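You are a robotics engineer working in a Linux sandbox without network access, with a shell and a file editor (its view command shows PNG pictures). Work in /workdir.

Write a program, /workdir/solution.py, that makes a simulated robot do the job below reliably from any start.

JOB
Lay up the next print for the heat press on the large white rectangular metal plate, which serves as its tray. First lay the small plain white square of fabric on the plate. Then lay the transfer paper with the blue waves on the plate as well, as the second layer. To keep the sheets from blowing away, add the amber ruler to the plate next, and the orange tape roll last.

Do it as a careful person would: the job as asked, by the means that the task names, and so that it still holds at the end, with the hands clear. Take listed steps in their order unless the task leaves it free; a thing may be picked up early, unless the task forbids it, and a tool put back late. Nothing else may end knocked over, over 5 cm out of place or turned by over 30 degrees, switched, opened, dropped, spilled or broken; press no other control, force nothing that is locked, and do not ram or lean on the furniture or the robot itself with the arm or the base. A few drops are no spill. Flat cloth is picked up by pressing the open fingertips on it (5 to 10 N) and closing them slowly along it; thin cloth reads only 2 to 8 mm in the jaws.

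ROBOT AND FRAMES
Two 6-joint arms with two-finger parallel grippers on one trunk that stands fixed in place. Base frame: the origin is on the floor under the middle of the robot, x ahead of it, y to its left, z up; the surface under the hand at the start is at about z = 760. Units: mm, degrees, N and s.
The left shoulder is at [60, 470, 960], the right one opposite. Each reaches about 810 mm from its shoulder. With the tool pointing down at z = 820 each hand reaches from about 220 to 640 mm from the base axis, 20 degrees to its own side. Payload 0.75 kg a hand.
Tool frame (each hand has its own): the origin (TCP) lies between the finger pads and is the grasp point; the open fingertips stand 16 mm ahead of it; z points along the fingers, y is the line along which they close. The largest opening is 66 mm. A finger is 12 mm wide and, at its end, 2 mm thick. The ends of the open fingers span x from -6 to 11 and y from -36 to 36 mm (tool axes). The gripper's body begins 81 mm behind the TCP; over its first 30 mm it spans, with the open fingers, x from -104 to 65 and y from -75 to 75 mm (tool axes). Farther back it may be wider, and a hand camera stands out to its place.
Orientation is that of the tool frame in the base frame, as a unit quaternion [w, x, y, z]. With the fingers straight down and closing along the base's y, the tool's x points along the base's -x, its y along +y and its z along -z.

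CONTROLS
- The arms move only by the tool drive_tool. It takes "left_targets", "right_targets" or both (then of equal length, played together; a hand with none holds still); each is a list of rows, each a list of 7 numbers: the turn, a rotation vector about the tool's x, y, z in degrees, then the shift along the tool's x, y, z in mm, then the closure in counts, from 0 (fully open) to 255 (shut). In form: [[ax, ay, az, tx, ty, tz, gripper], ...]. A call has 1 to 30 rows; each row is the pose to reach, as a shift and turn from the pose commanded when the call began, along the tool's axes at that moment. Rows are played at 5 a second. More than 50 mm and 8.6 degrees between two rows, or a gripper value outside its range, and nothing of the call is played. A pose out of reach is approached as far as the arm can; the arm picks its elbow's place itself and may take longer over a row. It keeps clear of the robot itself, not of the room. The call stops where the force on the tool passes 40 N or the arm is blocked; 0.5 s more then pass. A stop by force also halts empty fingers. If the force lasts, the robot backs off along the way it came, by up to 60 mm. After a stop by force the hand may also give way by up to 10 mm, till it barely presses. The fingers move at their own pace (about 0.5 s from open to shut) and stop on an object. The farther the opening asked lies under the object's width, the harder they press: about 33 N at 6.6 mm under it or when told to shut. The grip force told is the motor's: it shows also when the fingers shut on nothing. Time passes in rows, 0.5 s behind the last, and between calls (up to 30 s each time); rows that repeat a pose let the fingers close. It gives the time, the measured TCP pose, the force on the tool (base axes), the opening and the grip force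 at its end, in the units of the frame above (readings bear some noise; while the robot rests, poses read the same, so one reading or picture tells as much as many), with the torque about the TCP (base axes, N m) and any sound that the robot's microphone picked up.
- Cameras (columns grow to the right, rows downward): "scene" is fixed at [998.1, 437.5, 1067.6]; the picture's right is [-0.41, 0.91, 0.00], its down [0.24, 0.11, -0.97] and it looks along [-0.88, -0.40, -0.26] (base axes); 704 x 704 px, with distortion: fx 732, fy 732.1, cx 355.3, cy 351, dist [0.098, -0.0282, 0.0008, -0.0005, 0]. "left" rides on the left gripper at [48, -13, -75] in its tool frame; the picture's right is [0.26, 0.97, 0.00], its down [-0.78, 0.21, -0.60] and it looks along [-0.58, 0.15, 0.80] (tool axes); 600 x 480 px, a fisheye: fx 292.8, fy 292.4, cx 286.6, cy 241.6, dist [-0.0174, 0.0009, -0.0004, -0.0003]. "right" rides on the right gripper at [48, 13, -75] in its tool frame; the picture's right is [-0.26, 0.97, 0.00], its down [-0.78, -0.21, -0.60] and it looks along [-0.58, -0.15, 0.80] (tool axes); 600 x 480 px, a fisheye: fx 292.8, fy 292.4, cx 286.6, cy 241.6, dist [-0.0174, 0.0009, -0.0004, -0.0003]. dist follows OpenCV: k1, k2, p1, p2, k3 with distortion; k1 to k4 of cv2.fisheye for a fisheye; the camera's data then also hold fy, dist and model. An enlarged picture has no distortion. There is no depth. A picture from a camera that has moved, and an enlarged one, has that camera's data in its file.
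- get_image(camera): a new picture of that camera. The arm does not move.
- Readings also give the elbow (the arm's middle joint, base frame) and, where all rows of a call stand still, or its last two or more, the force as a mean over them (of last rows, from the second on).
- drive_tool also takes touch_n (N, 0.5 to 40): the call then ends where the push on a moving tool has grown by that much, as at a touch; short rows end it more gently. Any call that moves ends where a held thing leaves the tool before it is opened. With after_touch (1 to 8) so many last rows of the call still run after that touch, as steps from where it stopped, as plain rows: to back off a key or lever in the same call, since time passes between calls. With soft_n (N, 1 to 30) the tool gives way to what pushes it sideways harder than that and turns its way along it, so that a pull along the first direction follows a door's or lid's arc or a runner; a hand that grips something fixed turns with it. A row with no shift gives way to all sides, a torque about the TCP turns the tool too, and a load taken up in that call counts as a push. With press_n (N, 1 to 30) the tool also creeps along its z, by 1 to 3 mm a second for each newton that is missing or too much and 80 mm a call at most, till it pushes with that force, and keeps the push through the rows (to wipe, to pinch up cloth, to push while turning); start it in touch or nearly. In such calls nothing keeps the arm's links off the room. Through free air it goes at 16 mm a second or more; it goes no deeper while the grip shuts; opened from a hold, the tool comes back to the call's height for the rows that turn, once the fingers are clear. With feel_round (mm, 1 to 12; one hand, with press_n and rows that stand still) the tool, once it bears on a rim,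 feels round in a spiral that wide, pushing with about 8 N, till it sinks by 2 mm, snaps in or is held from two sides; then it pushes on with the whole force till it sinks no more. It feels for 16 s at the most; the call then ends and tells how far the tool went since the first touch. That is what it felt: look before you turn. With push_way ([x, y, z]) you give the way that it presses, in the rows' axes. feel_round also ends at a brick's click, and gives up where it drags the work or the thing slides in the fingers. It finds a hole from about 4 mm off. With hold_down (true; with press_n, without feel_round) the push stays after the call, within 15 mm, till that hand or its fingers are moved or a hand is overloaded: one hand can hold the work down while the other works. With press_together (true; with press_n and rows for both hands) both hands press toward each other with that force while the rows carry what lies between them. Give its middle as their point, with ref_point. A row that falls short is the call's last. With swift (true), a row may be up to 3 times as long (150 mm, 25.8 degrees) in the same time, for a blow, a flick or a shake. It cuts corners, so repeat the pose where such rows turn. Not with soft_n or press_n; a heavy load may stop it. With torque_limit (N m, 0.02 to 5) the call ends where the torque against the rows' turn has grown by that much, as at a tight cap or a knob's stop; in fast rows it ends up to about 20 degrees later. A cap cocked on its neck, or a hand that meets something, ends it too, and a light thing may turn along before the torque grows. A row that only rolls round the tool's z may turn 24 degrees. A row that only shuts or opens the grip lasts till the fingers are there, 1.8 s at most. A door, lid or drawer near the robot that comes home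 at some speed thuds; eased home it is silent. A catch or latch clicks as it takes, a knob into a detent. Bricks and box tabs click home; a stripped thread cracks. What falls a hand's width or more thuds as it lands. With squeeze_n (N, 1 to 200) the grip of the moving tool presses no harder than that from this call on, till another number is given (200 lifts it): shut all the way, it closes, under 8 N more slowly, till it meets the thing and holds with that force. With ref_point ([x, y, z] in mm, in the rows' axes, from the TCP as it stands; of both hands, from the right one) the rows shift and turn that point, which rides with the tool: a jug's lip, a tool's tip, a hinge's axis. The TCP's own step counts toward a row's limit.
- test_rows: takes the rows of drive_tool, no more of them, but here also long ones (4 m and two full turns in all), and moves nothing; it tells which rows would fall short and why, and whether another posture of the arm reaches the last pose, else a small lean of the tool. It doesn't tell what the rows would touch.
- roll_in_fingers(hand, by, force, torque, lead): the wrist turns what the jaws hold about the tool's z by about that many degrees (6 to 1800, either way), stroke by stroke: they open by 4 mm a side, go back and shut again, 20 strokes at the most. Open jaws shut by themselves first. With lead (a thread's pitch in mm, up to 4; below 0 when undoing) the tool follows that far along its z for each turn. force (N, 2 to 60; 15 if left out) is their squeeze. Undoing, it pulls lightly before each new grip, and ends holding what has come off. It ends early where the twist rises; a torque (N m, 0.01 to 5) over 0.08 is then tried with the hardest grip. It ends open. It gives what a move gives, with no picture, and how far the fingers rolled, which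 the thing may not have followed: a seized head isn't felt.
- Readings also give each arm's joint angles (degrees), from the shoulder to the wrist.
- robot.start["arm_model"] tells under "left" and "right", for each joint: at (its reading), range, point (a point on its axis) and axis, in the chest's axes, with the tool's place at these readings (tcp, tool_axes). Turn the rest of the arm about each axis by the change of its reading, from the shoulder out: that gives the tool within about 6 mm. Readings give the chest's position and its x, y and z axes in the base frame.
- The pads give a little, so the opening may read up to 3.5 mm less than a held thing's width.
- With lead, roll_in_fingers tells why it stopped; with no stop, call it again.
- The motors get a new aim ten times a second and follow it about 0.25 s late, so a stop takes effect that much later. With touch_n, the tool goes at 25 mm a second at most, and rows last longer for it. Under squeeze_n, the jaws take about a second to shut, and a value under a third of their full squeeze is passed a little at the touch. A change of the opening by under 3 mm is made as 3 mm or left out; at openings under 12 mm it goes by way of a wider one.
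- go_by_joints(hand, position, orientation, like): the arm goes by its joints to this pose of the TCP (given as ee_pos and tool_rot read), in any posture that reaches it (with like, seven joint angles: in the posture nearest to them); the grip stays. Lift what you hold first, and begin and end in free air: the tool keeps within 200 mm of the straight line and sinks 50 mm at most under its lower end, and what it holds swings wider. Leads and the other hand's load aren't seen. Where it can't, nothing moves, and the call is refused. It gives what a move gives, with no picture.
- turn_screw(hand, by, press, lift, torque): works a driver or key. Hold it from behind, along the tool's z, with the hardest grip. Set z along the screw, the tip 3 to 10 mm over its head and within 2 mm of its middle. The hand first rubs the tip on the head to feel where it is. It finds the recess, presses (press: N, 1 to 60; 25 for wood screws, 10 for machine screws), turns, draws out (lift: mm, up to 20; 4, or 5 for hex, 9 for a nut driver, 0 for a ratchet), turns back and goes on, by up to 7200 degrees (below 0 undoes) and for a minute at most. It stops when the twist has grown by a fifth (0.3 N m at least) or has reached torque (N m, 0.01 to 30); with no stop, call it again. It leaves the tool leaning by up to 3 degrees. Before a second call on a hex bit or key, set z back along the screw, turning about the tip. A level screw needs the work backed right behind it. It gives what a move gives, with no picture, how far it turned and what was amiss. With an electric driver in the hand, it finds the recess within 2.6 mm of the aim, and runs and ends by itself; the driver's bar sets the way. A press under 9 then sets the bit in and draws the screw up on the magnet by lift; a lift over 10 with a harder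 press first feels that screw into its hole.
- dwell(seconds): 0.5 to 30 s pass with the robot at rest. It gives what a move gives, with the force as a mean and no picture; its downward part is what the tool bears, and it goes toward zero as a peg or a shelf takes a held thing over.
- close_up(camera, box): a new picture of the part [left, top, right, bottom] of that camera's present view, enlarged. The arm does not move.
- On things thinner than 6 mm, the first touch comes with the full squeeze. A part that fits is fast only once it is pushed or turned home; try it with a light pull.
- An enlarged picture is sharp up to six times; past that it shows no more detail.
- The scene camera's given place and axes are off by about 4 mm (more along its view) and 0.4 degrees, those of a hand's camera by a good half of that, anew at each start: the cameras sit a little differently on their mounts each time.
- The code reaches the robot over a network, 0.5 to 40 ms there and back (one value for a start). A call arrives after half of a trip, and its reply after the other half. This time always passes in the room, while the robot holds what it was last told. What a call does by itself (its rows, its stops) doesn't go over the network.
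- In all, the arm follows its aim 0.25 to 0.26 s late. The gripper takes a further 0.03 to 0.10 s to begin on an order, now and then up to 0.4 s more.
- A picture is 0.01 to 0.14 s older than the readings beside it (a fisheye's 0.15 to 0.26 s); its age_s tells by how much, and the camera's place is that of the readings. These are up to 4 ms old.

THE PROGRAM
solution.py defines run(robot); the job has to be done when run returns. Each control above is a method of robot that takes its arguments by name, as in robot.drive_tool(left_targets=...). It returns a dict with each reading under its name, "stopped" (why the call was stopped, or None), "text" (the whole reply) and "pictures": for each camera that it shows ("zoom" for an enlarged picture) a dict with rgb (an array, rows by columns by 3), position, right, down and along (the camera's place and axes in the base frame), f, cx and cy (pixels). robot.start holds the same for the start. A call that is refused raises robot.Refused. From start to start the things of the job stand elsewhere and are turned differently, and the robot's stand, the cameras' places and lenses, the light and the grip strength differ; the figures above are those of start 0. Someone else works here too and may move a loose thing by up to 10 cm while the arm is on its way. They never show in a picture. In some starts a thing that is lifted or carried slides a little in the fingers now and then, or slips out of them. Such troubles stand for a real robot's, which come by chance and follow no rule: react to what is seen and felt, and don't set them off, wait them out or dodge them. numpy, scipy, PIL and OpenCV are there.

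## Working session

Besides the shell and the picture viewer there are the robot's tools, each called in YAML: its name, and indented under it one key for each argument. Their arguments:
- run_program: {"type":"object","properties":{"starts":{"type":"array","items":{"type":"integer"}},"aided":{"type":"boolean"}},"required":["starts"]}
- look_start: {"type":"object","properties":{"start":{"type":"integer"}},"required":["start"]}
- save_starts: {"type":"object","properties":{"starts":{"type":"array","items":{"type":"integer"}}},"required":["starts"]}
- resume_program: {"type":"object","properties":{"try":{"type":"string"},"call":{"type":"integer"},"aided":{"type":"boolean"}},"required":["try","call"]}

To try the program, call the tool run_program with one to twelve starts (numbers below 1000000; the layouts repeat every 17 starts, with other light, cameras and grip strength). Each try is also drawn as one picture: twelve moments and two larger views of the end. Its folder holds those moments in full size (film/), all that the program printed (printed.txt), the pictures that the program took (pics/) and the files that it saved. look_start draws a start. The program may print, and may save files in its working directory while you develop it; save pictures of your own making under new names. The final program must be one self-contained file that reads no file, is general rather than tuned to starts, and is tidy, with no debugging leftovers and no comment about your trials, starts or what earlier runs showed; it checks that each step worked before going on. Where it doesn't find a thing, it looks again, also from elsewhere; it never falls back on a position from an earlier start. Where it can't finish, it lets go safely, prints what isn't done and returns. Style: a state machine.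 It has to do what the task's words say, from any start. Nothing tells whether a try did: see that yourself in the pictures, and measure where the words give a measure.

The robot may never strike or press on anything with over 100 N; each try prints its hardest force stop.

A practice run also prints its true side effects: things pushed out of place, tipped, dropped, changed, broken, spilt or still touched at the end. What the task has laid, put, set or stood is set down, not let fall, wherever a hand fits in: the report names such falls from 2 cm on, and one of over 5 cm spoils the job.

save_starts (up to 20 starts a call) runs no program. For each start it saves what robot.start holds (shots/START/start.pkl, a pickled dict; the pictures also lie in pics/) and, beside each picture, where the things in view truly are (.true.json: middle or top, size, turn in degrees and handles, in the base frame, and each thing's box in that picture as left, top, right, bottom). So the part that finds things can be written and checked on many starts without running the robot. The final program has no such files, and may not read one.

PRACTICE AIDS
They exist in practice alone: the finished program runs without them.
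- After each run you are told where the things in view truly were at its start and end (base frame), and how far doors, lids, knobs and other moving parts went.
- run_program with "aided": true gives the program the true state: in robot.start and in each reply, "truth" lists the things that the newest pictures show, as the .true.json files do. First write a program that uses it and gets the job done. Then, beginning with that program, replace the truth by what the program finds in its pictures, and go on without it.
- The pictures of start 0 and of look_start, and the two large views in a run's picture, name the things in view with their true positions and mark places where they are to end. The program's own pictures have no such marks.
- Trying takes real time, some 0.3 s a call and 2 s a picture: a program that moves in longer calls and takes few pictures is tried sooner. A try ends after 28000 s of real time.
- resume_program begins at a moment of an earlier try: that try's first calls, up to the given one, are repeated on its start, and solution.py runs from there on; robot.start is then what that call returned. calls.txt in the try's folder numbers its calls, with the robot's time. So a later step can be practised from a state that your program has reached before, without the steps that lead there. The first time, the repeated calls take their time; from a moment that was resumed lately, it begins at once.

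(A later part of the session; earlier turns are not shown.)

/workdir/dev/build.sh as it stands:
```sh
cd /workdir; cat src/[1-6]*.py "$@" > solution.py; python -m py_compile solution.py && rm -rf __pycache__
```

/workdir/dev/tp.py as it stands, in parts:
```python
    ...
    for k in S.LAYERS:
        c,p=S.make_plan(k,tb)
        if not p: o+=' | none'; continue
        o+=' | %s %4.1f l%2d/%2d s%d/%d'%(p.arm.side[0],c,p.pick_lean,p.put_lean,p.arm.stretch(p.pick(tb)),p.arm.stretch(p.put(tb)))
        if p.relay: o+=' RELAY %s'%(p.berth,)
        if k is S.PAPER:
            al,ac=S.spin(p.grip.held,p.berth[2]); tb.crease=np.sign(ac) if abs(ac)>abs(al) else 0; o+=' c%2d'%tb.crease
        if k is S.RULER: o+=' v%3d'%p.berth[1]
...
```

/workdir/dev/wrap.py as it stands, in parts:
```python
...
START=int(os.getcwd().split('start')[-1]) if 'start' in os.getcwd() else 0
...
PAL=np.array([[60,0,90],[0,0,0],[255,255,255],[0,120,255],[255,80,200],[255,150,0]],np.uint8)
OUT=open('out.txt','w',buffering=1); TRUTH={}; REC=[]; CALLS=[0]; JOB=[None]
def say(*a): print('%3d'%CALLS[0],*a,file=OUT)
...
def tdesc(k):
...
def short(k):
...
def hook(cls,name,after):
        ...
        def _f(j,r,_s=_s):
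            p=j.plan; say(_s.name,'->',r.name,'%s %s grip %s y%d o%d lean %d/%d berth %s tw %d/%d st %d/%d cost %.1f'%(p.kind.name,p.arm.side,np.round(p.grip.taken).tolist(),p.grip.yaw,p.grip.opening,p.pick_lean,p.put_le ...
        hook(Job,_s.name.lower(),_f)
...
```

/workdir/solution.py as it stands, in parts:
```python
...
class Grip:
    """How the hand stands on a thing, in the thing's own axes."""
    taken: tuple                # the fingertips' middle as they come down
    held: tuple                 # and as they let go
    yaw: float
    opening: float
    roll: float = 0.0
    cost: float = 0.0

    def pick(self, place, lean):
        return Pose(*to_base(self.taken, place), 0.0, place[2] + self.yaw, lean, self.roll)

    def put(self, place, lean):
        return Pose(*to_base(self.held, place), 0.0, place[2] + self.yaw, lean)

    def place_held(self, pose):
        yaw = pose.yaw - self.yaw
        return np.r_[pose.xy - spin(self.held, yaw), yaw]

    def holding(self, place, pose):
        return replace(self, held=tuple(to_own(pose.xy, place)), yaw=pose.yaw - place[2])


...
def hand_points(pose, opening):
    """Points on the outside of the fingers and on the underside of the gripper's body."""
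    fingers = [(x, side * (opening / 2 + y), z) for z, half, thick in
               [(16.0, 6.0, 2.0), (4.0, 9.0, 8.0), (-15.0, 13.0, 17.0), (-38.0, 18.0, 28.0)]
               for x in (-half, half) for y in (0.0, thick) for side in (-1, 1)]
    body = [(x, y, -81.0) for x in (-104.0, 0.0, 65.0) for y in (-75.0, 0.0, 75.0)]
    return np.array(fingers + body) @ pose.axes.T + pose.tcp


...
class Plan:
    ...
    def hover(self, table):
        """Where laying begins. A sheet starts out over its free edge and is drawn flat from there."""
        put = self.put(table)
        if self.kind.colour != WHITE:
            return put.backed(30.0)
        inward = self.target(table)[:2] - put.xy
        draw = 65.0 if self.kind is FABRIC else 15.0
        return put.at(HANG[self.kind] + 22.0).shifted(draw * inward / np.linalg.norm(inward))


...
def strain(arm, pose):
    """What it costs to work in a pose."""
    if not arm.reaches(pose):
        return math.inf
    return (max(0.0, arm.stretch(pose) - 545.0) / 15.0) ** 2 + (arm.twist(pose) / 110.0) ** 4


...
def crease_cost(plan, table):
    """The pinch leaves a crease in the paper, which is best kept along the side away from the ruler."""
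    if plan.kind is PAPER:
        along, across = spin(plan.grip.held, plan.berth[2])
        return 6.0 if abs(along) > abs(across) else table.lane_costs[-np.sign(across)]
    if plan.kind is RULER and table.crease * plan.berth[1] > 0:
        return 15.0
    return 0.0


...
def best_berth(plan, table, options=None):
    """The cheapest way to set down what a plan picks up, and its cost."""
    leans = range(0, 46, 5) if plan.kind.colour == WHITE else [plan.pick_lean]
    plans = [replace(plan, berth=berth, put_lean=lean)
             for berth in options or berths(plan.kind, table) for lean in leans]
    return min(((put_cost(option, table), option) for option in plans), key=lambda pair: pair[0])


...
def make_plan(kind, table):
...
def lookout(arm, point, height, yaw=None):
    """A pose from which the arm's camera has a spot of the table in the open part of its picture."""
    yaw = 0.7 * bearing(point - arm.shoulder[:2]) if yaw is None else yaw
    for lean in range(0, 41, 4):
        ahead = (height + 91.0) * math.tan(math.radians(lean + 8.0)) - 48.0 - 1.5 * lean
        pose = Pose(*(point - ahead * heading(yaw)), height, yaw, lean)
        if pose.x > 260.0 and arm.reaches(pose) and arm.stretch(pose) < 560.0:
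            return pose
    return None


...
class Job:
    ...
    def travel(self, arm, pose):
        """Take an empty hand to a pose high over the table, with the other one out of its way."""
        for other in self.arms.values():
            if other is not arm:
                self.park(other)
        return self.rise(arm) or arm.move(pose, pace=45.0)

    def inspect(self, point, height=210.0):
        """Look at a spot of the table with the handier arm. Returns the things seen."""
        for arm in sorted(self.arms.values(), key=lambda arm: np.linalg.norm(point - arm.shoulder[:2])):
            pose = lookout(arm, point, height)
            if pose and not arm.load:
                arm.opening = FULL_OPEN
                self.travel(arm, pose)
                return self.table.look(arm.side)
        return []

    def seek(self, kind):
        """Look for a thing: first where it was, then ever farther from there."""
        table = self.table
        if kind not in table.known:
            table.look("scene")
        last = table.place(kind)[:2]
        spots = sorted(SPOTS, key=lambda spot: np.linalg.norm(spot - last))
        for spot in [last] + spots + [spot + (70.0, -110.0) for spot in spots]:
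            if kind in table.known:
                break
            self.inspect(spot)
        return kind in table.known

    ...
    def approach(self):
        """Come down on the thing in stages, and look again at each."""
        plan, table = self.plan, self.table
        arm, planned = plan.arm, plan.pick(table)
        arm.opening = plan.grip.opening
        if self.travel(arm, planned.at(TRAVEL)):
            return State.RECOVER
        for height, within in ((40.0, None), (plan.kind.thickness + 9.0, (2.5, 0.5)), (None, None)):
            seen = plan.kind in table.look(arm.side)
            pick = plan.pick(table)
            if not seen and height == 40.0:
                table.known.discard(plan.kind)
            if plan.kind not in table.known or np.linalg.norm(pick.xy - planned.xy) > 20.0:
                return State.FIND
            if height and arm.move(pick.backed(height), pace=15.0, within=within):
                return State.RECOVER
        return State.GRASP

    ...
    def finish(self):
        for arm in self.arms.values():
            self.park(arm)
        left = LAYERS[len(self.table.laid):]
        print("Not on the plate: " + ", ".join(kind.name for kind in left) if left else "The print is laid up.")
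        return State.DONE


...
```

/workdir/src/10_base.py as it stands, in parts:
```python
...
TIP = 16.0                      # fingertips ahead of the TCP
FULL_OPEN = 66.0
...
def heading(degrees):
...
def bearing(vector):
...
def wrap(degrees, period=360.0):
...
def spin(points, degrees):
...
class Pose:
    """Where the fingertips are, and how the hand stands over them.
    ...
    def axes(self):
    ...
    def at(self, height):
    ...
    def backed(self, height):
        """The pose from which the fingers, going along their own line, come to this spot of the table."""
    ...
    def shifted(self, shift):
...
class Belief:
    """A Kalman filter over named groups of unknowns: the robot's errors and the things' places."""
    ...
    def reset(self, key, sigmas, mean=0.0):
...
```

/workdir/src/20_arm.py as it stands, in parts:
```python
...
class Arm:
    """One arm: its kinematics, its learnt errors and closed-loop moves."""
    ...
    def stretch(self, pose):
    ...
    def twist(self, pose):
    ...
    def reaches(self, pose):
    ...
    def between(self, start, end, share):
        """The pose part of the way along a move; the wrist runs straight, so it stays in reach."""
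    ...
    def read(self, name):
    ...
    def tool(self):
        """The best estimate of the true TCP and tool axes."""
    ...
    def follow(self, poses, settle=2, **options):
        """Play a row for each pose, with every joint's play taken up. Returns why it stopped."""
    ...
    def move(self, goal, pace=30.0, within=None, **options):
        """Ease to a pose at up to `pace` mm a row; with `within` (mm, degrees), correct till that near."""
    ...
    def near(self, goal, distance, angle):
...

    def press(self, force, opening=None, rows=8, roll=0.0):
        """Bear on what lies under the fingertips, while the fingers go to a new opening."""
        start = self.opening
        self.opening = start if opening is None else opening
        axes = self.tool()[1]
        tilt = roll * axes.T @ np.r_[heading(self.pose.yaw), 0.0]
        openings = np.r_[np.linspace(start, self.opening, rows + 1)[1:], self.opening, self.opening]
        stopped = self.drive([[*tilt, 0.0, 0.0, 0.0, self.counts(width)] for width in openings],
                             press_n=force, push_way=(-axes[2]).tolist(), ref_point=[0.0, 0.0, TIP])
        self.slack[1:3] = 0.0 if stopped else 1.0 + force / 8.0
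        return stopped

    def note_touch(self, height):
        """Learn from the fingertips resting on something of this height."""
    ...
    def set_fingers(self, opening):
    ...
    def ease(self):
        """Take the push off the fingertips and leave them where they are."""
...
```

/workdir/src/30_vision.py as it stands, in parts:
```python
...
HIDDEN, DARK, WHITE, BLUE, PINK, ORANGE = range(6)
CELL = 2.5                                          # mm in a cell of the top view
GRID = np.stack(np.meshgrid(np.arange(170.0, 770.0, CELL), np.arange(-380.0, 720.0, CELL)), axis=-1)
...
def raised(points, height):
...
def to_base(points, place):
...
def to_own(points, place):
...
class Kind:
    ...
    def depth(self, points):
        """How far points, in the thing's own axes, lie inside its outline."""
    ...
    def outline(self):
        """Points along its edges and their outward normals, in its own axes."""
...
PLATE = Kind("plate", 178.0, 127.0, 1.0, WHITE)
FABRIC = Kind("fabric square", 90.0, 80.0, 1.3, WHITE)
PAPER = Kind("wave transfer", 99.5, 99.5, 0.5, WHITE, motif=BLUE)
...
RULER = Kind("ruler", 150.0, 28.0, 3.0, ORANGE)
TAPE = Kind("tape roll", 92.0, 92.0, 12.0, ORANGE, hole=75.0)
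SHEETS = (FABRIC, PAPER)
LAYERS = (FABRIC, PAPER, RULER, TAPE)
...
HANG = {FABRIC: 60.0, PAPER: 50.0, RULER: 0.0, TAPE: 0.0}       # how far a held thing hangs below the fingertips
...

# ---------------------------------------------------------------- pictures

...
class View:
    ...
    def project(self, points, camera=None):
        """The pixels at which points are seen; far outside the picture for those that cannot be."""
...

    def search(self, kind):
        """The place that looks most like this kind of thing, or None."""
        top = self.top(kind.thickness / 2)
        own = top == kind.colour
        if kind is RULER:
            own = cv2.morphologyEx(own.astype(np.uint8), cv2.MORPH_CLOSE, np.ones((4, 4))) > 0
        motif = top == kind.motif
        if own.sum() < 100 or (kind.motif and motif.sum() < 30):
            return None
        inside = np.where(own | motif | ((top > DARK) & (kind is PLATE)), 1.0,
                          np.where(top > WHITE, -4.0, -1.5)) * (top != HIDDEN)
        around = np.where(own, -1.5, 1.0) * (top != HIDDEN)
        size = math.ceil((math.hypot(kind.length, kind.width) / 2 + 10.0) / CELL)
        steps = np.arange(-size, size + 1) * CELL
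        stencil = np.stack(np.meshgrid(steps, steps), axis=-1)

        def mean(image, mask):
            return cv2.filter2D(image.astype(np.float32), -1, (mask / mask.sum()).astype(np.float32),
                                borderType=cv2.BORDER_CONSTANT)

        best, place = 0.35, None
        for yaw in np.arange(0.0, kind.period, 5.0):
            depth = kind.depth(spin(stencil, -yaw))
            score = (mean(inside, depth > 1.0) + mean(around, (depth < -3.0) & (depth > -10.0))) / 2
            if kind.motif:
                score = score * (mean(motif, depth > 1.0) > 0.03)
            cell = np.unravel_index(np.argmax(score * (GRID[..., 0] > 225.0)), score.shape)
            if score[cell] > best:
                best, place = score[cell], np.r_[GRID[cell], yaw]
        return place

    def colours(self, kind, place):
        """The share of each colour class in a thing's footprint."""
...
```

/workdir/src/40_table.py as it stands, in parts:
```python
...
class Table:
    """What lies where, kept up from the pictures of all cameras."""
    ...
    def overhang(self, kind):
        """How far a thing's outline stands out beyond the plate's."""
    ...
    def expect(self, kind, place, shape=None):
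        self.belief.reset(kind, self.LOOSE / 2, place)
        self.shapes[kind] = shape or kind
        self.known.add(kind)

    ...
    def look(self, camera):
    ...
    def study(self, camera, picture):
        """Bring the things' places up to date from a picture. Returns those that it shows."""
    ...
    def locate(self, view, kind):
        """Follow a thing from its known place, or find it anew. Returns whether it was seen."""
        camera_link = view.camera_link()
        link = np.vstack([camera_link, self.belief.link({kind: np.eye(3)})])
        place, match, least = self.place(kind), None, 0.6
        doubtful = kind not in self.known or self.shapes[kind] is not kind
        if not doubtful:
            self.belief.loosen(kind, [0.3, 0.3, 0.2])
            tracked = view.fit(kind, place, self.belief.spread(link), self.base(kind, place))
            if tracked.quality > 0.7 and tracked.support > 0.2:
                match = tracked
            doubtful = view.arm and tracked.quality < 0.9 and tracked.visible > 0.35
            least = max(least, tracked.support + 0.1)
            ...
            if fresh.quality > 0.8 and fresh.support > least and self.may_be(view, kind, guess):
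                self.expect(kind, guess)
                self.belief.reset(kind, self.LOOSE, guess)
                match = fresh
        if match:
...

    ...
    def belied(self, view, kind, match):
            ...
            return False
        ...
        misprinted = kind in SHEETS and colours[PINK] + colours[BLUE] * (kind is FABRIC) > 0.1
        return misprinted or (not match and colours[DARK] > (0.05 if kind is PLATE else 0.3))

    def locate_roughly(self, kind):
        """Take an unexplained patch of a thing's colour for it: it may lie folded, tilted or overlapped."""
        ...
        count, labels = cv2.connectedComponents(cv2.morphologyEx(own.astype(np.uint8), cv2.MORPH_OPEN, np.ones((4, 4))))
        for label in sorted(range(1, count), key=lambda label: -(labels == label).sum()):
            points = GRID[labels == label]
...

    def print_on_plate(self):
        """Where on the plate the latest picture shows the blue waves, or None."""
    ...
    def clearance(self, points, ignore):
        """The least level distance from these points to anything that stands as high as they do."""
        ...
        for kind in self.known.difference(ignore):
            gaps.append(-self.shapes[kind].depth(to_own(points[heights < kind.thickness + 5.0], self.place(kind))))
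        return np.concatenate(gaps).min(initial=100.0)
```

```bash
cd /workdir && python - <<'E'
p='src/30_vision.py'; s=open(p).read()
s=s.replace('''    def search(self, kind):
        """The place that looks most like this kind of thing, or None."""
        top = self.top(kind.thickness / 2)
        own = top == kind.colour
''','''    def search(self, kind, top=None):
        """The place that looks most like this kind of thing, or None. A given top view is known to show it."""
        best, place = 0.35 if top is None else 0.0, None
        top = self.top(kind.thickness / 2) if top is None else top
        own = top == kind.colour
''')
s=s.replace("        if own.sum() < 100 or (kind.motif and motif.sum() < 30):\n","        printed = kind.motif and best > 0.0\n        if own.sum() < 100 or (printed and motif.sum() < 30):\n")
s=s.replace("        best, place = 0.35, None\n","")
s=s.replace("            if kind.motif:\n                score","            if printed:\n                score")
open(p,'w').write(s)
p='src/40_table.py'; s=open(p).read()
old=s[s.index("        for label in sorted(range(1, count)"):s.index("    def print_on_plate")]
new='''        for patch in sorted((labels == label for label in range(1, count)), key=np.sum, reverse=True):
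            share = patch.sum() * CELL ** 2 / (kind.length * kind.width)
            if (0.15 < share < 1.5 and (top[patch] == BLUE).mean() < (0.5 if kind.motif else 0.03)
                    and np.linalg.norm(GRID[patch].mean(axis=0) - last[:2]) < 130.0):
                place, shape = view.search(kind, np.where(patch | (top == DARK), top, HIDDEN)), kind
                if place is None or view.colours(kind, place)[DARK] > 0.1:
                    centre, (length, width), yaw = cv2.minAreaRect(GRID[patch].astype(np.float32))
                    place, shape = np.r_[centre, yaw], replace(kind, length=length + CELL, width=width + CELL)
                if shape is kind:
                    place[2] = last[2] + wrap(place[2] - last[2], kind.period)
                self.expect(kind, place, shape)
                return True
        return False

'''
s=s.replace(old,new)
s=s.replace('''        return misprinted or (not match and colours[DARK] > (0.05 if kind is PLATE else 0.3))
''','''        bare = colours[DARK] + colours[WHITE] * (kind.colour == ORANGE)
        return misprinted or (not match and bare > (0.05 if kind is PLATE else 0.3))
''')
s=s.replace('''            gaps.append(-self.shapes[kind].depth(to_own(points[heights < kind.thickness + 5.0], self.place(kind))))
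''','''            depth = self.shapes[kind].depth(to_own(points[heights < kind.thickness + 5.0], self.place(kind)))
            gaps.append(-np.minimum(depth, 0.5) if kind.colour == WHITE else -depth)
''')
s=s.replace('''                self.expect(kind, guess)
                self.belief.reset(kind, self.LOOSE, guess)
''','''                self.expect(kind, guess)
''')
s=s.replace("self.belief.reset(kind, self.LOOSE / 2, place)","self.belief.reset(kind, self.LOOSE, place)")
open(p,'w').write(s)
E
cat > src/50_plan.py <<'E'


# ---------------------------------------------------------------- planning

@dataclass(frozen=True)
class Grip:
    """How the hand stands on a thing, in the thing's own axes."""
    taken: tuple                # the fingertips' middle as they come down
    held: tuple                 # and as they let go
    yaw: float
    opening: float
    roll: float = 0.0
    cost: float = 0.0

    def pick(self, place, lean):
        return Pose(*to_base(self.taken, place), 0.0, place[2] + self.yaw, lean, self.roll)

    def put(self, place, lean):
        return Pose(*to_base(self.held, place), 0.0, place[2] + self.yaw, lean)

    def place_held(self, pose):
        yaw = pose.yaw - self.yaw
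        return np.r_[pose.xy - spin(self.held, yaw), yaw]

    def holding(self, place, pose):
        return replace(self, held=tuple(to_own(pose.xy, place)), yaw=pose.yaw - place[2])


class Errand(Enum):
    LAY = auto()                # bring a thing to its berth on the plate
    SET_ASIDE = auto()          # take it off the plate, to get at what lies under it
    DRAG = auto()               # pull it over the table to where it can be grasped


@dataclass(frozen=True)
class Plan:
    errand: Errand
    kind: Kind
    arm: Arm
    grip: Grip
    pick_lean: float
    put_lean: float
    berth: tuple = (0.0, 0.0, 0.0)      # in the plate's axes if it is on the plate

    def pick(self, table):
        return self.grip.pick(table.place(self.kind), self.pick_lean)

    def target(self, table):
        frame = table.place(PLATE) if self.errand is Errand.LAY else np.zeros(3)
        return np.r_[to_base(self.berth[:2], frame), frame[2] + self.berth[2]]

    def put(self, table):
        return self.grip.put(self.target(table), self.put_lean)

    def hover(self, table):
        """Where laying begins. A sheet starts out over its free edge and is drawn flat from there."""
        put = self.put(table)
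        if self.kind not in SHEETS:
            return put.backed(30.0)
        inward = self.target(table)[:2] - put.xy
        draw = 65.0 if self.kind is FABRIC else 15.0
        return put.at(HANG[self.kind] + 22.0).shifted(draw * inward / np.linalg.norm(inward))


def hand_points(pose, opening):
    """Points on the outside of the fingers and on the underside of the gripper's body."""
    fingers = [(x, side * (opening / 2 + y), z) for z, half, thick in
               [(16.0, 6.0, 2.0), (4.0, 9.0, 8.0), (-15.0, 13.0, 17.0), (-38.0, 18.0, 28.0)]
               for x in (-half, half) for y in (0.0, thick) for side in (-1, 1)]
    body = [(x, y, -81.0) for x in (-104.0, 0.0, 65.0) for y in (-75.0, 0.0, 75.0)]
    return np.array(fingers + body) @ pose.axes.T + pose.tcp


def rim_points(kind, place, height):
    return raised(to_base(kind.outline()[0][::3], place), height)


def crowding(gap, wanted):
    return 20.0 * max(0.0, 1.0 - gap / wanted) ** 2


def strain(arm, pose):
    """What it costs to work in a pose."""
    if not arm.reaches(pose):
        return math.inf
    return (max(0.0, arm.stretch(pose) - 545.0) / 15.0) ** 2 + (arm.twist(pose) / 110.0) ** 4


def lookout(arm, point, height):
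    """A pose from which the arm's camera has a spot of the table in the open part of its picture."""
    yaw = 0.7 * bearing(point - arm.shoulder[:2])
    for lean in range(0, 41, 4):
        ahead = (height + 91.0) * math.tan(math.radians(lean + 8.0)) - 48.0 - 1.5 * lean
        pose = Pose(*(point - ahead * heading(yaw)), height, yaw, lean)
        if pose.x > 260.0 and arm.reaches(pose) and arm.stretch(pose) < 560.0:
            return pose
    return None


class Planner:
    """Chooses the arm, the grip, the berth and the way for an errand, each by its cost."""

    AWKWARD = 45.0              # a cost above which a thing is better dragged first
    FABRIC_INSET = 22.0         # from the edge to the pinch
    PAPER_BITE = 30.0           # from the edge to the finger that stands on the paper
    PAPER_OPENING = 44.0
    PAPER_HELD = 35.0
    RULER_LANE = 25.0           # from the plate's middle line: wholly on the sheets
    TAPE_OFFSET = 37.0          # from the ruler's middle line: on the paper, with its rim on the ruler

    def __init__(self, table):
        self.table = table
        self.lane_costs = {-1.0: 0.0, 1.0: 0.0}

    # -- the choices

    def grips(self, errand, kind):
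        shape = self.table.shapes[kind]
        half = np.array([shape.length, shape.width]) / 2
        sides = [(side, way) for side in range(0, 360, 20 if kind is TAPE else 90) for way in (-1, 1)]
        if errand is Errand.DRAG:
            spots = {tuple(heading(side) * (half - 4.0 if kind is TAPE else np.maximum(half - 30.0, 0.0)))
                     for side, _ in sides}
            return [Grip(spot, spot, yaw, 14.0) for spot in spots for yaw in range(0, 360, 30)]
        if kind is FABRIC:
            # Both fingers stand on it near an edge, so that it hangs as one flap.
            whole = np.array([kind.length, kind.width]) / 2
            return [Grip(tuple(heading(side) * np.maximum(half - self.FABRIC_INSET, 0.0)),
                         tuple(heading(side) * (whole - self.FABRIC_INSET)), side - 90.0 * way, 28.0,
                         cost=(np.abs(heading(side)) @ (half - whole) / 6.0) ** 2) for side, way in sides]
        if kind is PAPER:
            # One finger stands on it; the other, a little lower, on the table beside it.
            creases = self.table.creases
            return [Grip(tuple(heading(side) * (half - self.PAPER_BITE + self.PAPER_OPENING / 2)),
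                         tuple(heading(side) * self.PAPER_HELD), side - 90.0 * way, self.PAPER_OPENING, -0.6 * way,
                         cost=8.0 * (bool(creases) and side not in creases)) for side, way in sides]
        if kind is RULER:
            return [Grip((along, 0.0), (along, 0.0), yaw, opening, cost=(along / 25.0) ** 2 + (48.0 - opening) / 10.0)
                    for along in (0.0, -20.0, 20.0, -40.0, 40.0) for yaw in (0.0, 180.0) for opening in (48.0, 39.0)]
        wall = (kind.length + kind.hole) / 4
        return [Grip(tuple(wall * heading(side)), tuple(wall * heading(side)), side - 90.0 * way, 32.0)
                for side, way in sides]

    def berths(self, plan):
        kind, place = plan.kind, self.table.place(plan.kind)
        if plan.errand is Errand.DRAG:
            home = bearing(plan.arm.shoulder[:2] - place[:2])
            return [(*(place[:2] + way * heading(home + veer)), place[2])
                    for way in (50.0, 90.0, 130.0) for veer in (-60.0, -30.0, 0.0, 30.0, 60.0)]
        if plan.errand is Errand.SET_ASIDE:
            plate = self.table.place(PLATE)[:2]
            return [(*(plate + way * heading(side)), place[2]) for way in (170.0, 230.0) for side in range(0, 360, 30)]
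        if kind is RULER:
            return [(0.0, side * self.RULER_LANE, yaw) for side in (-1, 1) for yaw in (0.0, 180.0)]
        if kind is TAPE:
            ruler = self.table.on_plate(RULER)
            across = heading(ruler[2] + 90.0)
            lane = across @ ruler[:2]
            spot = np.clip((lane - math.copysign(self.TAPE_OFFSET, lane)) * across, (-40.0, -14.0), (40.0, 14.0))
            return [(*spot, yaw) for yaw in range(0, 360, 20)]
        return [(0.0, 0.0, yaw) for yaw in range(0, 360, 90)]

    # -- their costs

    def pick_cost(self, plan):
        pose = plan.pick(self.table)
        cost = strain(plan.arm, pose)
        if cost < math.inf:
            cost += (pose.lean / 15.0) ** 2 + plan.grip.cost
            cost += crowding(self.table.clearance(hand_points(pose, plan.grip.opening), [plan.kind]), 6.0)
            if plan.kind in SHEETS:
                cost += 0.5 * math.sin(math.radians(plan.arm.twist(pose))) ** 2
        return cost

    def crease_cost(self, plan):
        """The pinch leaves a crease in the paper, which is best kept along the side away from the ruler."""
        if plan.kind is PAPER:
            along, across = spin(plan.grip.held, plan.berth[2])
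            return 6.0 if abs(along) > abs(across) else self.lane_costs[-np.sign(across)]
        if plan.kind is RULER and PAPER in self.table.laid:
            yaw = self.table.on_plate(PAPER)[2]
            return sum(15.0 for side in self.table.creases if heading(yaw + side)[1] * np.sign(plan.berth[1]) > 0.7)
        return 0.0

    def put_cost(self, plan):
        table, kind = self.table, plan.kind
        pose, target = plan.put(table), plan.target(table)
        cost = strain(plan.arm, pose)
        if cost < math.inf and plan.errand is not Errand.DRAG:
            cost = max(cost, strain(plan.arm, plan.hover(table)))
        if cost == math.inf:
            return cost
        under = [kind, PLATE, *table.laid] if plan.errand is Errand.LAY else [kind]
        cost += (pose.lean / 25.0) ** 2 + ((plan.put_lean - plan.pick_lean) / 20.0) ** 2
        cost += crowding(table.clearance(hand_points(pose, plan.grip.opening), set(under) - {RULER} | {kind}), 6.0)
        if plan.errand is Errand.LAY:
            return cost + crowding(table.clearance(rim_points(kind, target, 0.0), under), 15.0) + self.crease_cost(plan)
        if plan.errand is Errand.DRAG:
            swept = [rim_points(kind, target + share * (table.place(kind) - target), 0.0) for share in (0.3, 0.6)]
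            cost += crowding(table.clearance(np.vstack(swept), under), 15.0)
        span = np.linalg.norm(target[:2] - plan.arm.shoulder[:2])
        return cost + 2.0 * crowding(table.clearance(rim_points(kind, target, 0.0), under), 35.0) + (span / 330.0) ** 4

    # -- the best of them

    def best_berth(self, plan, berths=None):
        """The cheapest way to set down what a plan picks up, and its cost."""
        leans = range(0, 46, 5) if plan.kind in SHEETS and plan.errand is Errand.LAY else [plan.pick_lean]
        plans = [replace(plan, berth=berth, put_lean=lean) for berth in berths or self.berths(plan) for lean in leans]
        return min(((self.put_cost(option), option) for option in plans), key=lambda pair: pair[0])

    def best_plan(self, errand, kind, berths=None):
        picks = [Plan(errand, kind, arm, grip, lean, lean)
                 for arm in self.table.arms.values() for grip in self.grips(errand, kind) for lean in range(0, 41, 5)]
        lowest, best = math.inf, None
        for cost, pick in sorted(((self.pick_cost(pick), pick) for pick in picks), key=lambda pair: pair[0]):
            if cost >= lowest:
                break
            rest, plan = self.best_berth(pick, berths)
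            if cost + rest < lowest:
                lowest, best = cost + rest, plan
        return lowest, best

    def plan(self, errand, kind, may_drag):
        """The best plan for an errand, or one that first drags the thing to a better spot, or None."""
        if kind is PAPER:
            lanes = {side: [(0.0, side * self.RULER_LANE, yaw) for yaw in (0.0, 180.0)] for side in self.lane_costs}
            costs = {side: min(self.best_plan(Errand.LAY, RULER, lane)[0], 30.0) for side, lane in lanes.items()}
            self.lane_costs = {side: cost - min(costs.values()) for side, cost in costs.items()}
        cost, plan = self.best_plan(errand, kind)
        self.cost = cost
        if cost > self.AWKWARD and may_drag and not self.table.base(kind, self.table.place(kind)):
            return self.best_plan(Errand.DRAG, kind)[1] or plan
        return plan

    def route(self, plan):
        """The poses by which to carry a thing to its berth: low, and round whatever lies in the way."""
        table, arm, kind = self.table, plan.arm, plan.kind
        start, end = arm.pose, plan.hover(table)
        high = HANG[kind] + table.CLUTTER_HEIGHT + 15.0
        middle, aside = arm.between(start, end, 0.5), heading(bearing(end.xy - start.xy) + 90.0)
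        routes = [(0.0, [end]), (20.0, [start.at(high), end.at(high), end])]
        routes += [(1.0 + abs(shift) / 100.0, [replace(middle, yaw=yaw).shifted(shift * aside), end])
                   for shift in (-160.0, -110.0, -60.0, 0.0, 60.0, 110.0, 160.0)
                   for yaw in (start.yaw, middle.yaw, end.yaw)]
        ignored = [kind, PLATE, *table.laid]

        def cost(option):
            total, poses = option
            total += sum(strain(arm, pose) for pose in poses[:-1])
            for begin, finish in zip([start] + poses, poses):
                step = max(np.linalg.norm(finish.xy - begin.xy), 60.0) / 10
                for share in np.linspace(0.1, 1.0, 10):
                    pose = arm.between(begin, finish, share)
                    place = arm.grip.place_held(pose)
                    points = np.vstack([hand_points(pose, arm.width),
                                        rim_points(kind, place, pose.height - HANG[kind] - 8.0)])
                    total += step / 50.0 * crowding(table.clearance(points, ignored), 20.0)
                    total += step / 25.0 * (table.clearance(rim_points(kind, place, 0.0), ignored) < 0.0)
            return total

        return min(routes, key=cost)[1]
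E
cat > src/60_job.py <<'E'


# ---------------------------------------------------------------- the job

class State(Enum):
    SURVEY = auto()
    PLAN = auto()
    APPROACH = auto()
    DRAG = auto()
    GRASP = auto()
    CARRY = auto()
    LAY = auto()
    RECOVER = auto()
    CHECK = auto()
    FINISH = auto()
    DONE = auto()


TRAVEL = 95.0                   # fingertip height that clears everything on the table
RELEASE = {FABRIC: 6.0, PAPER: 6.0, RULER: 6.0, TAPE: 9.0}      # fingertip height for letting go on the plate
HELD_WIDTH = {FABRIC: (0.4, 12.0), PAPER: (0.4, 10.0), RULER: (22.0, 33.0), TAPE: (3.5, 14.0)}
PINCH_FORCE = 8.0
MOST_TRIES, MOST_DRAGS = 12, 3                                  # for each thing
SPOTS = [np.array([x, y]) for x in (320.0, 500.0) for y in (-150.0, 100.0, 330.0, 540.0)]


class Job:
    def __init__(self, robot):
        self.robot = robot
        belief = Belief()
        self.arms = {side: Arm(robot, side, belief) for side in ("left", "right")}
        self.table = Table(robot, belief, self.arms)
        self.planner = Planner(self.table)
        self.task = None                            # the plan being worked through
        self.busy = None                            # the arm that is out over the table
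        self.sound = 0                              # how many layers, from the bottom, lie as they should
        self.tries, self.drags = Counter(), Counter()

    def run(self):
        state = State.SURVEY
        while state is not State.DONE:
            try:
                state = getattr(self, state.name.lower())()
            except self.robot.Refused as refusal:
                print(f"A call was refused in {state.name}: {refusal}")
                state = {State.FINISH: State.DONE}.get(state, State.FINISH)
        missing = LAYERS[self.sound:]
        print("Not done: " + ", ".join(kind.name for kind in missing) if missing else "The print is laid up.")

    # -- getting about

    @staticmethod
    def rise(arm):
        return arm.move(arm.pose.at(TRAVEL), pace=20.0) if arm.pose.height < TRAVEL - 15.0 else None

    def park(self, arm):
        pose = Pose(330.0, 40.0 + 440.0 * arm.sign, 220.0, -15.0 * arm.sign, 5.0)
        if not arm.near(pose, 30.0, 10.0):
            self.rise(arm)
            arm.move(pose, pace=45.0)

    def travel(self, arm, pose):
        """Take an empty hand to a pose high over the table, with the other one out of its way."""
        for other in self.arms.values():
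            if other is not arm:
                self.park(other)
        self.busy = arm
        return self.rise(arm) or arm.move(pose, pace=45.0)

    def inspect(self, point, height=210.0):
        """Look at a spot of the table with the handier arm. Returns the things seen."""
        def distance(arm):
            return np.linalg.norm(point - arm.shoulder[:2]) - 120.0 * (arm is self.busy)

        for arm in sorted(self.arms.values(), key=distance):
            pose = lookout(arm, point, height)
            if pose:
                self.rise(arm)
                arm.opening = FULL_OPEN
                self.travel(arm, pose)
                return self.table.look(arm.side)
        return self.table.look("scene")

    def seek(self, kind):
        """Look for a thing: first where it was, then ever farther from there."""
        table = self.table
        if kind not in table.known:
            table.look("scene")
        last = table.place(kind)[:2]
        spots = sorted(SPOTS, key=lambda spot: np.linalg.norm(spot - last))
        for spot in [last] + spots + [spot + (70.0, -110.0) for spot in spots]:
            if kind in table.known:
                break
            self.inspect(spot)
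            if kind not in table.known and self.tries[kind]:
                table.locate_roughly(kind)
        return kind in table.known

    @staticmethod
    def holds(arm):
        low, high = HELD_WIDTH.get(arm.load, (0.0, 0.0))
        return low < arm.width < high

    def let_go(self, arm):
        """Open the fingers a little and draw them up, clear of what they held."""
        if arm.load:
            self.table.expect(arm.load, arm.grip.place_held(arm.pose))
        if arm.opening == 0.0:
            arm.set_fingers(arm.width + (30.0 if arm.load in SHEETS else 14.0))
        arm.load = None
        if arm.pose.height < 30.0:
            arm.move(arm.pose.backed(40.0), pace=10.0)

    def lies_well(self, kind):
        """Whether, by the latest picture, a thing lies on the plate as it should."""
        table = self.table
        if kind not in SHEETS:
            weighs = abs(table.on_plate(kind)[1]) < 42.0
            return kind in table.known and table.overhang(kind) < 8.0 and weighs
        if kind in table.laid:
            return True
        # White on white does not show: a sheet let go over the plate lies on it if none of it is seen beside it.
        on_plate = kind not in table.known and PLATE.depth(table.on_plate(kind)[:2]) > 0.0
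        return on_plate and (kind is FABRIC or table.print_on_plate() is not None)

    # -- states

    def survey(self):
        for camera in ("right", "left", "scene"):
            self.table.study(camera, self.robot.start["pictures"][camera])
        for kind in (PLATE, *reversed(LAYERS)):
            self.seek(kind)
        self.inspect(self.table.place(PLATE)[:2] + (40.0, 0.0))
        return State.PLAN

    def plan(self):
        """Choose the next errand: lay the next thing, or clear the way to one that has slid off its place."""
        if self.sound == len(LAYERS):
            return State.FINISH
        laid = self.table.laid
        errand, kind = (Errand.SET_ASIDE, laid[-1]) if len(laid) > self.sound else (Errand.LAY, LAYERS[self.sound])
        if self.tries[kind] >= MOST_TRIES or not (self.seek(PLATE) and self.seek(kind)):
            return State.FINISH
        self.tries[kind] += 1
        self.task = self.planner.plan(errand, kind, self.drags[kind] < MOST_DRAGS)
        return State.APPROACH if self.task else State.FINISH

    def approach(self):
        """Come down on the thing in stages, and look again at each."""
        task, table = self.task, self.table
        arm, kind, planned = task.arm, task.kind, task.pick(table)
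        self.rise(arm)
        arm.opening = task.grip.opening
        if self.travel(arm, planned.at(TRAVEL)):
            return State.RECOVER
        top = table.base(kind, table.place(kind)) + kind.thickness
        for height, within in ((40.0, None), (top + 9.0, (2.5, 0.5)), (None, None)):
            table.look(arm.side)
            pick = task.pick(table)
            if kind not in table.known or np.linalg.norm(pick.xy - planned.xy) > 20.0:
                return State.PLAN
            if height and arm.move(pick.backed(height), pace=15.0, within=within):
                return State.RECOVER
        return State.DRAG if task.errand is Errand.DRAG else State.GRASP

    def drag(self):
        task, table = self.task, self.table
        arm, kind = task.arm, task.kind
        self.drags[kind] += 1
        if arm.move(task.pick(table).backed(kind.thickness + 4.0), pace=6.0) or arm.press(3.0):
            return State.RECOVER
        start = arm.pose
        way = task.put(table).xy - start.xy
        arm.follow([start.shifted(share * way) for share in np.linspace(0.05, 1.0, 20)], **arm.bearing_down(3.0))
        table.expect(kind, task.grip.place_held(arm.pose), table.shapes[kind])
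        arm.ease()
        self.let_go(arm)
        return State.CHECK

    def grasp(self):
        task, table = self.task, self.table
        arm, kind, pick = task.arm, task.kind, task.pick(table)
        base = table.base(kind, table.place(kind))
        if arm.move(pick.backed(base + 4.0), pace=6.0):
            return State.RECOVER
        if kind in SHEETS:
            arm.press(PINCH_FORCE)
            for _ in range(4):
                miss = pick.roll - arm.pose.roll
                if abs(miss) < 0.15:
                    break
                arm.press(PINCH_FORCE, rows=2, roll=miss)
            for _ in range(3):
                if not arm.press(PINCH_FORCE, 0.0):
                    break
        elif base:
            arm.press(1.0)
            arm.ease()
            arm.set_fingers(0.0)
        else:
            arm.press(2.0)
            arm.press(2.0, 0.0, rows=4)
        arm.ease()
        arm.load, arm.grip = kind, task.grip
        if kind is PAPER:
            table.creases.add(round(bearing(task.grip.held)) % 360)
        if not self.holds(arm):
            return State.RECOVER
        if not base and abs(arm.pose.height) < 7.0:
            arm.note_touch(0.0)
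        if kind in table.laid:
            table.laid.remove(kind)
        if arm.move(arm.pose.at(task.hover(table).height), pace=12.0) or not self.holds(arm):
            return State.RECOVER
        table.look(arm.side)
        return State.CARRY

    def carry(self):
        table, arm = self.table, self.task.arm
        for _ in range(4):
            self.task = task = replace(self.task, grip=arm.grip)
            if strain(arm, task.put(table)) == math.inf:
                cost, self.task = _, task = self.planner.best_berth(task)
                if cost == math.inf:
                    return State.RECOVER
            aim = task.hover(table)
            for pose in self.planner.route(task):
                if arm.move(pose, pace=25.0) or not self.holds(arm):
                    return State.RECOVER
            if PLATE not in table.look(arm.side):
                table.look("scene")
            self.task = task = replace(task, grip=arm.grip)
            if np.linalg.norm(task.hover(table).xy - aim.xy) < 10.0:
                break
        return State.LAY

    def lay(self):
        task, table = self.task, self.table
        arm, kind, put = task.arm, task.kind, task.put(table)
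        release = RELEASE[kind] if task.errand is Errand.LAY else 3.0
        if kind in SHEETS:
            steps = [(task.hover(table).at(HANG[kind]), 12.0, None), (put.at(12.0), 8.0, None)]
        else:
            steps = [(put.backed(release + 10.0), 8.0, (1.5, 0.5))]
        for pose, pace, within in steps + [(put.backed(release), 5.0, (1.7, 0.8))]:
            if arm.move(pose, pace=pace, within=within) or not self.holds(arm):
                return State.RECOVER
        table.look(arm.side)
        if kind in PRESSED:
            arm.press(2.0)
            arm.press(2.0, task.grip.opening + 4.0, rows=6)
            arm.ease()
        self.let_go(arm)
        return State.CHECK

    def recover(self):
        """A step has failed: set down what is still held, and get the hand clear."""
        arm = self.task.arm
        if self.holds(arm) and arm.pose.height > 15.0:
            arm.move(arm.pose.at(12.0), pace=8.0)
        self.let_go(arm)
        return State.CHECK

    def check(self):
        """See where the thing last handled has come to lie, and that those under it are still in place."""
        table, kind = self.table, self.task.kind
        over_plate = PLATE.depth(table.on_plate(kind)[:2]) > 0.0
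        if kind in SHEETS:
            table.known.discard(kind)
        self.inspect(table.place(PLATE if over_plate else kind)[:2], 170.0)
        if kind not in table.known:
            table.locate_roughly(kind)
        if LAYERS.index(kind) == len(table.laid) == self.sound and self.lies_well(kind):
            table.laid.append(kind)
            table.known.add(kind)
        self.sound = next((level for level, layer in enumerate(table.laid) if not self.lies_well(layer)), len(table.laid))
        if len(table.laid) == self.sound + 1:
            table.laid.pop()
        return State.PLAN

    def finish(self):
        for arm in self.arms.values():
            if arm.load:
                self.recover()
            self.park(arm)
        return State.DONE


PRESSED = (FABRIC,)


def run(robot):
    Job(robot).run()
E
python - <<'E'
p='/workdir/src/20_arm.py'; s=open(p).read()
s=s.replace('''        axes = self.tool()[1]
        tilt = roll * axes.T @''','''        tilt = roll * self.tool()[1].T @''')
s=s.replace('''                             press_n=force, push_way=(-axes[2]).tolist(), ref_point=[0.0, 0.0, TIP])''','''                             ref_point=[0.0, 0.0, TIP], **self.bearing_down(force))''')
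s=s.replace('''    def press(self''','''    def bearing_down(self, force):
        return {"press_n": force, "push_way": (-self.tool()[1][2]).tolist()}

    def press(self''')
open(p,'w').write(s)
p='/workdir/dev/wrap.py'; s=open(p).read()
s=s.replace("j.plan","j.task").replace("j.cost","j.planner.cost").replace("'%s %s grip %s","'%s %s %s grip %s").replace("%(p.kind.name,","%(p.errand.name,p.kind.name,")
s=s.replace('''        elif j.task.kind in t.laid: say('      T',' | '.join(short(k) for k in t.laid))
        elif j.task.kind not in seen: say('      L',tdesc(j.task.kind))''','''        elif j.task.kind not in seen and j.task.kind not in t.laid and STATE[0]!='CHECK': say('      L',tdesc(j.task.kind))''')
s=s.replace("JOB=[None]","JOB=[None]; STATE=['']")
s=s.replace("            p=j.task; say(","""            STATE[0]=r.name
            if _s is State.CHECK and TRUTH:
                k=j.task.kind; t=j.table
                say('      T',' | '.join(short(q) for q in LAYERS[:LAYERS.index(k)+1][-3:]),'=> sound',j.sound,'' if k in t.laid else 'known %s %s %dx%d'%(k in t.known,np.round(t.on_plate(k)).tolist(),t.shapes[k].length,t.shapes[k].width))
            p=j.task; say(""")
open(p,'w').write(s)
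p='/workdir/dev/tp.py'; s=open(p).read()
s=s.replace("c,p=S.make_plan(k,tb)","p=j.planner.plan(S.Errand.LAY,k,True); c=j.planner.cost").replace("if p.relay: o+=' RELAY %s'%(p.berth,)","if p.errand!=S.Errand.LAY: o+=' DRAG %s'%(p.berth,)")
s=s.replace("tb.crease=np.sign(ac) if abs(ac)>abs(al) else 0; o+=' c%2d'%tb.crease","tb.creases.add(round(S.bearing(p.grip.held))%360); o+=' c%2d'%(np.sign(ac) if abs(ac)>abs(al) else 0)")
open(p,'w').write(s)
E
sh dev/build.sh && python dev/tp.py
```

```text
 0 | r  7.4 l15/40 s487/565 | l  5.0 l25/15 s562/462 c 1 | l  0.2 l 0/ 0 s433/426 v-25 | l  0.0 l 0/ 0 s319/459 1s
 1 | l  7.9 l35/20 s560/406 | l  0.8 l 5/ 5 s550/443 c-1 | l  0.2 l 0/ 0 s377/505 v 25 | l  0.0 l 0/ 0 s312/474 1s
 2 | l 16.5 l40/35 s584/547 | l  6.1 l20/35 s554/561 c-1 | l  2.3 l15/15 s550/545 v 25 | l  2.0 l15/15 s464/556 2s
 3 | l  7.9 l35/20 s560/333 | l  0.8 l 5/ 5 s550/405 c-1 | l  0.1 l 0/ 0 s388/362 v 25 | l  0.0 l 0/ 0 s269/388 1s
 4 | r  0.6 l 5/10 s503/542 | r  0.3 l 0/ 5 s446/530 c 1 | l  0.5 l 0/ 0 s427/505 v-25 | l  0.0 l 0/ 0 s274/543 1s
 5 | r  6.0 l15/40 s551/555 | l  0.7 l 5/ 5 s550/448 c-1 | l  0.0 l 0/ 0 s380/501 v 25 | l  0.0 l 0/ 0 s380/473 1s
 6 | r  3.6 l15/30 s551/550 | l  0.7 l 5/ 5 s550/443 c-1 | l  0.1 l 0/ 0 s488/491 v 25 | l  0.0 l 0/ 0 s333/472 1s
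 7 | l  3.7 l25/15 s550/418 | l  0.3 l 0/ 0 s550/474 c 1 | l  0.0 l 0/ 0 s377/445 v-25 | l  0.0 l 0/ 0 s226/464 1s
 8 | r  4.9 l10/35 s527/555 | l  1.9 l15/15 s547/553 c-1 | l  0.1 l 0/ 0 s507/542 v 25 | l  0.0 l 0/ 0 s397/543 1s
 9 | r  4.3 l10/30 s528/560 | l  1.6 l15/15 s547/547 c 1 | l  0.2 l 5/ 5 s380/534 v-25 | l  0.1 l 0/ 0 s347/541 1s
10 | r  6.5 l15/40 s515/560 | l  3.3 l20/20 s554/552 c-1 | l  0.2 l 5/ 5 s425/540 v 25 | l  0.2 l 5/ 5 s448/538 1s
11 | r  3.9 l10/30 s496/556 | r  4.4 l10/30 s416/544 c 1 | l  0.1 l 0/ 0 s409/544 v-25 | l  0.0 l 0/ 0 s306/545 1s
12 | r  9.7 l15/45 s526/569 | l  4.9 l20/15 s563/523 c 1 | l  9.2 l25/25 s574/555 v-25 | l  0.0 l 0/ 0 s471/540 1s
13 | l  3.7 l25/15 s550/420 | l  0.3 l 0/ 0 s550/476 c 1 | l  0.0 l 0/ 0 s310/444 v-25 | l  0.0 l 0/ 0 s275/466 1s
14 | r  4.8 l10/35 s496/554 | r  3.1 l10/25 s416/541 c-1 | l  3.1 l15/15 s533/559 v 25 | l  2.6 l20/20 s400/551 2s
15 | r  0.3 l 0/ 5 s489/540 | r  0.2 l 0/ 5 s397/530 c-1 | l  0.1 l 0/ 0 s454/539 v 25 | l  0.0 l 0/ 0 s271/484 1s
16 | r  0.3 l 0/ 5 s529/545 | r  0.3 l 0/ 5 s427/521 c-1 | l  0.2 l 0/ 0 s471/513 v 25 | l  0.0 l 0/ 0 s375/512 1s
```

```bash
cd /workdir && cat > dev/var1.py <<'E'
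VAR={170:(16,0,0),171:(16,0,1),173:(16,1,0),174:(16,1,1),175:(22,0,0),177:(22,0,1),178:(22,1,0),179:(22,1,1),181:(30,0,1),185:(30,1,1),186:(30,1,0),176:(12,0,1)}
if START in VAR:
    b,tz,pr=VAR[START]
    Planner.PAPER_BITE=float(b); Planner.PAPER_OPENING=b+13.0; Planner.PAPER_HELD=61.75-b
    if pr: PRESSED=(FABRIC,PAPER)
    if tz:
        _bd=Arm.bearing_down
        Arm.bearing_down=lambda a,f: {"press_n":f} if JOB[0].task.kind is PAPER else _bd(a,f)
def _zoom(j,r):
    if j.task.kind is FABRIC and j.sound==1:
        v=j.table.view; u=v.project(raised(to_base(PLATE.outline()[0]*0.8,j.table.place(PLATE)),1.0)); lo=np.maximum(u.min(0),0); hi=np.minimum(u.max(0),(599,479))
        p=j.robot.close_up(camera=v.name,box=[int(x) for x in (*lo,*hi)])['pictures']['zoom']; cv2.imwrite('zoom.png',p['rgb'][...,::-1])
if START in (170,174,175): hook(Job,'check',_zoom)
E
sh dev/build.sh dev/wrap.py dev/var1.py
```

```text
(no output)
```

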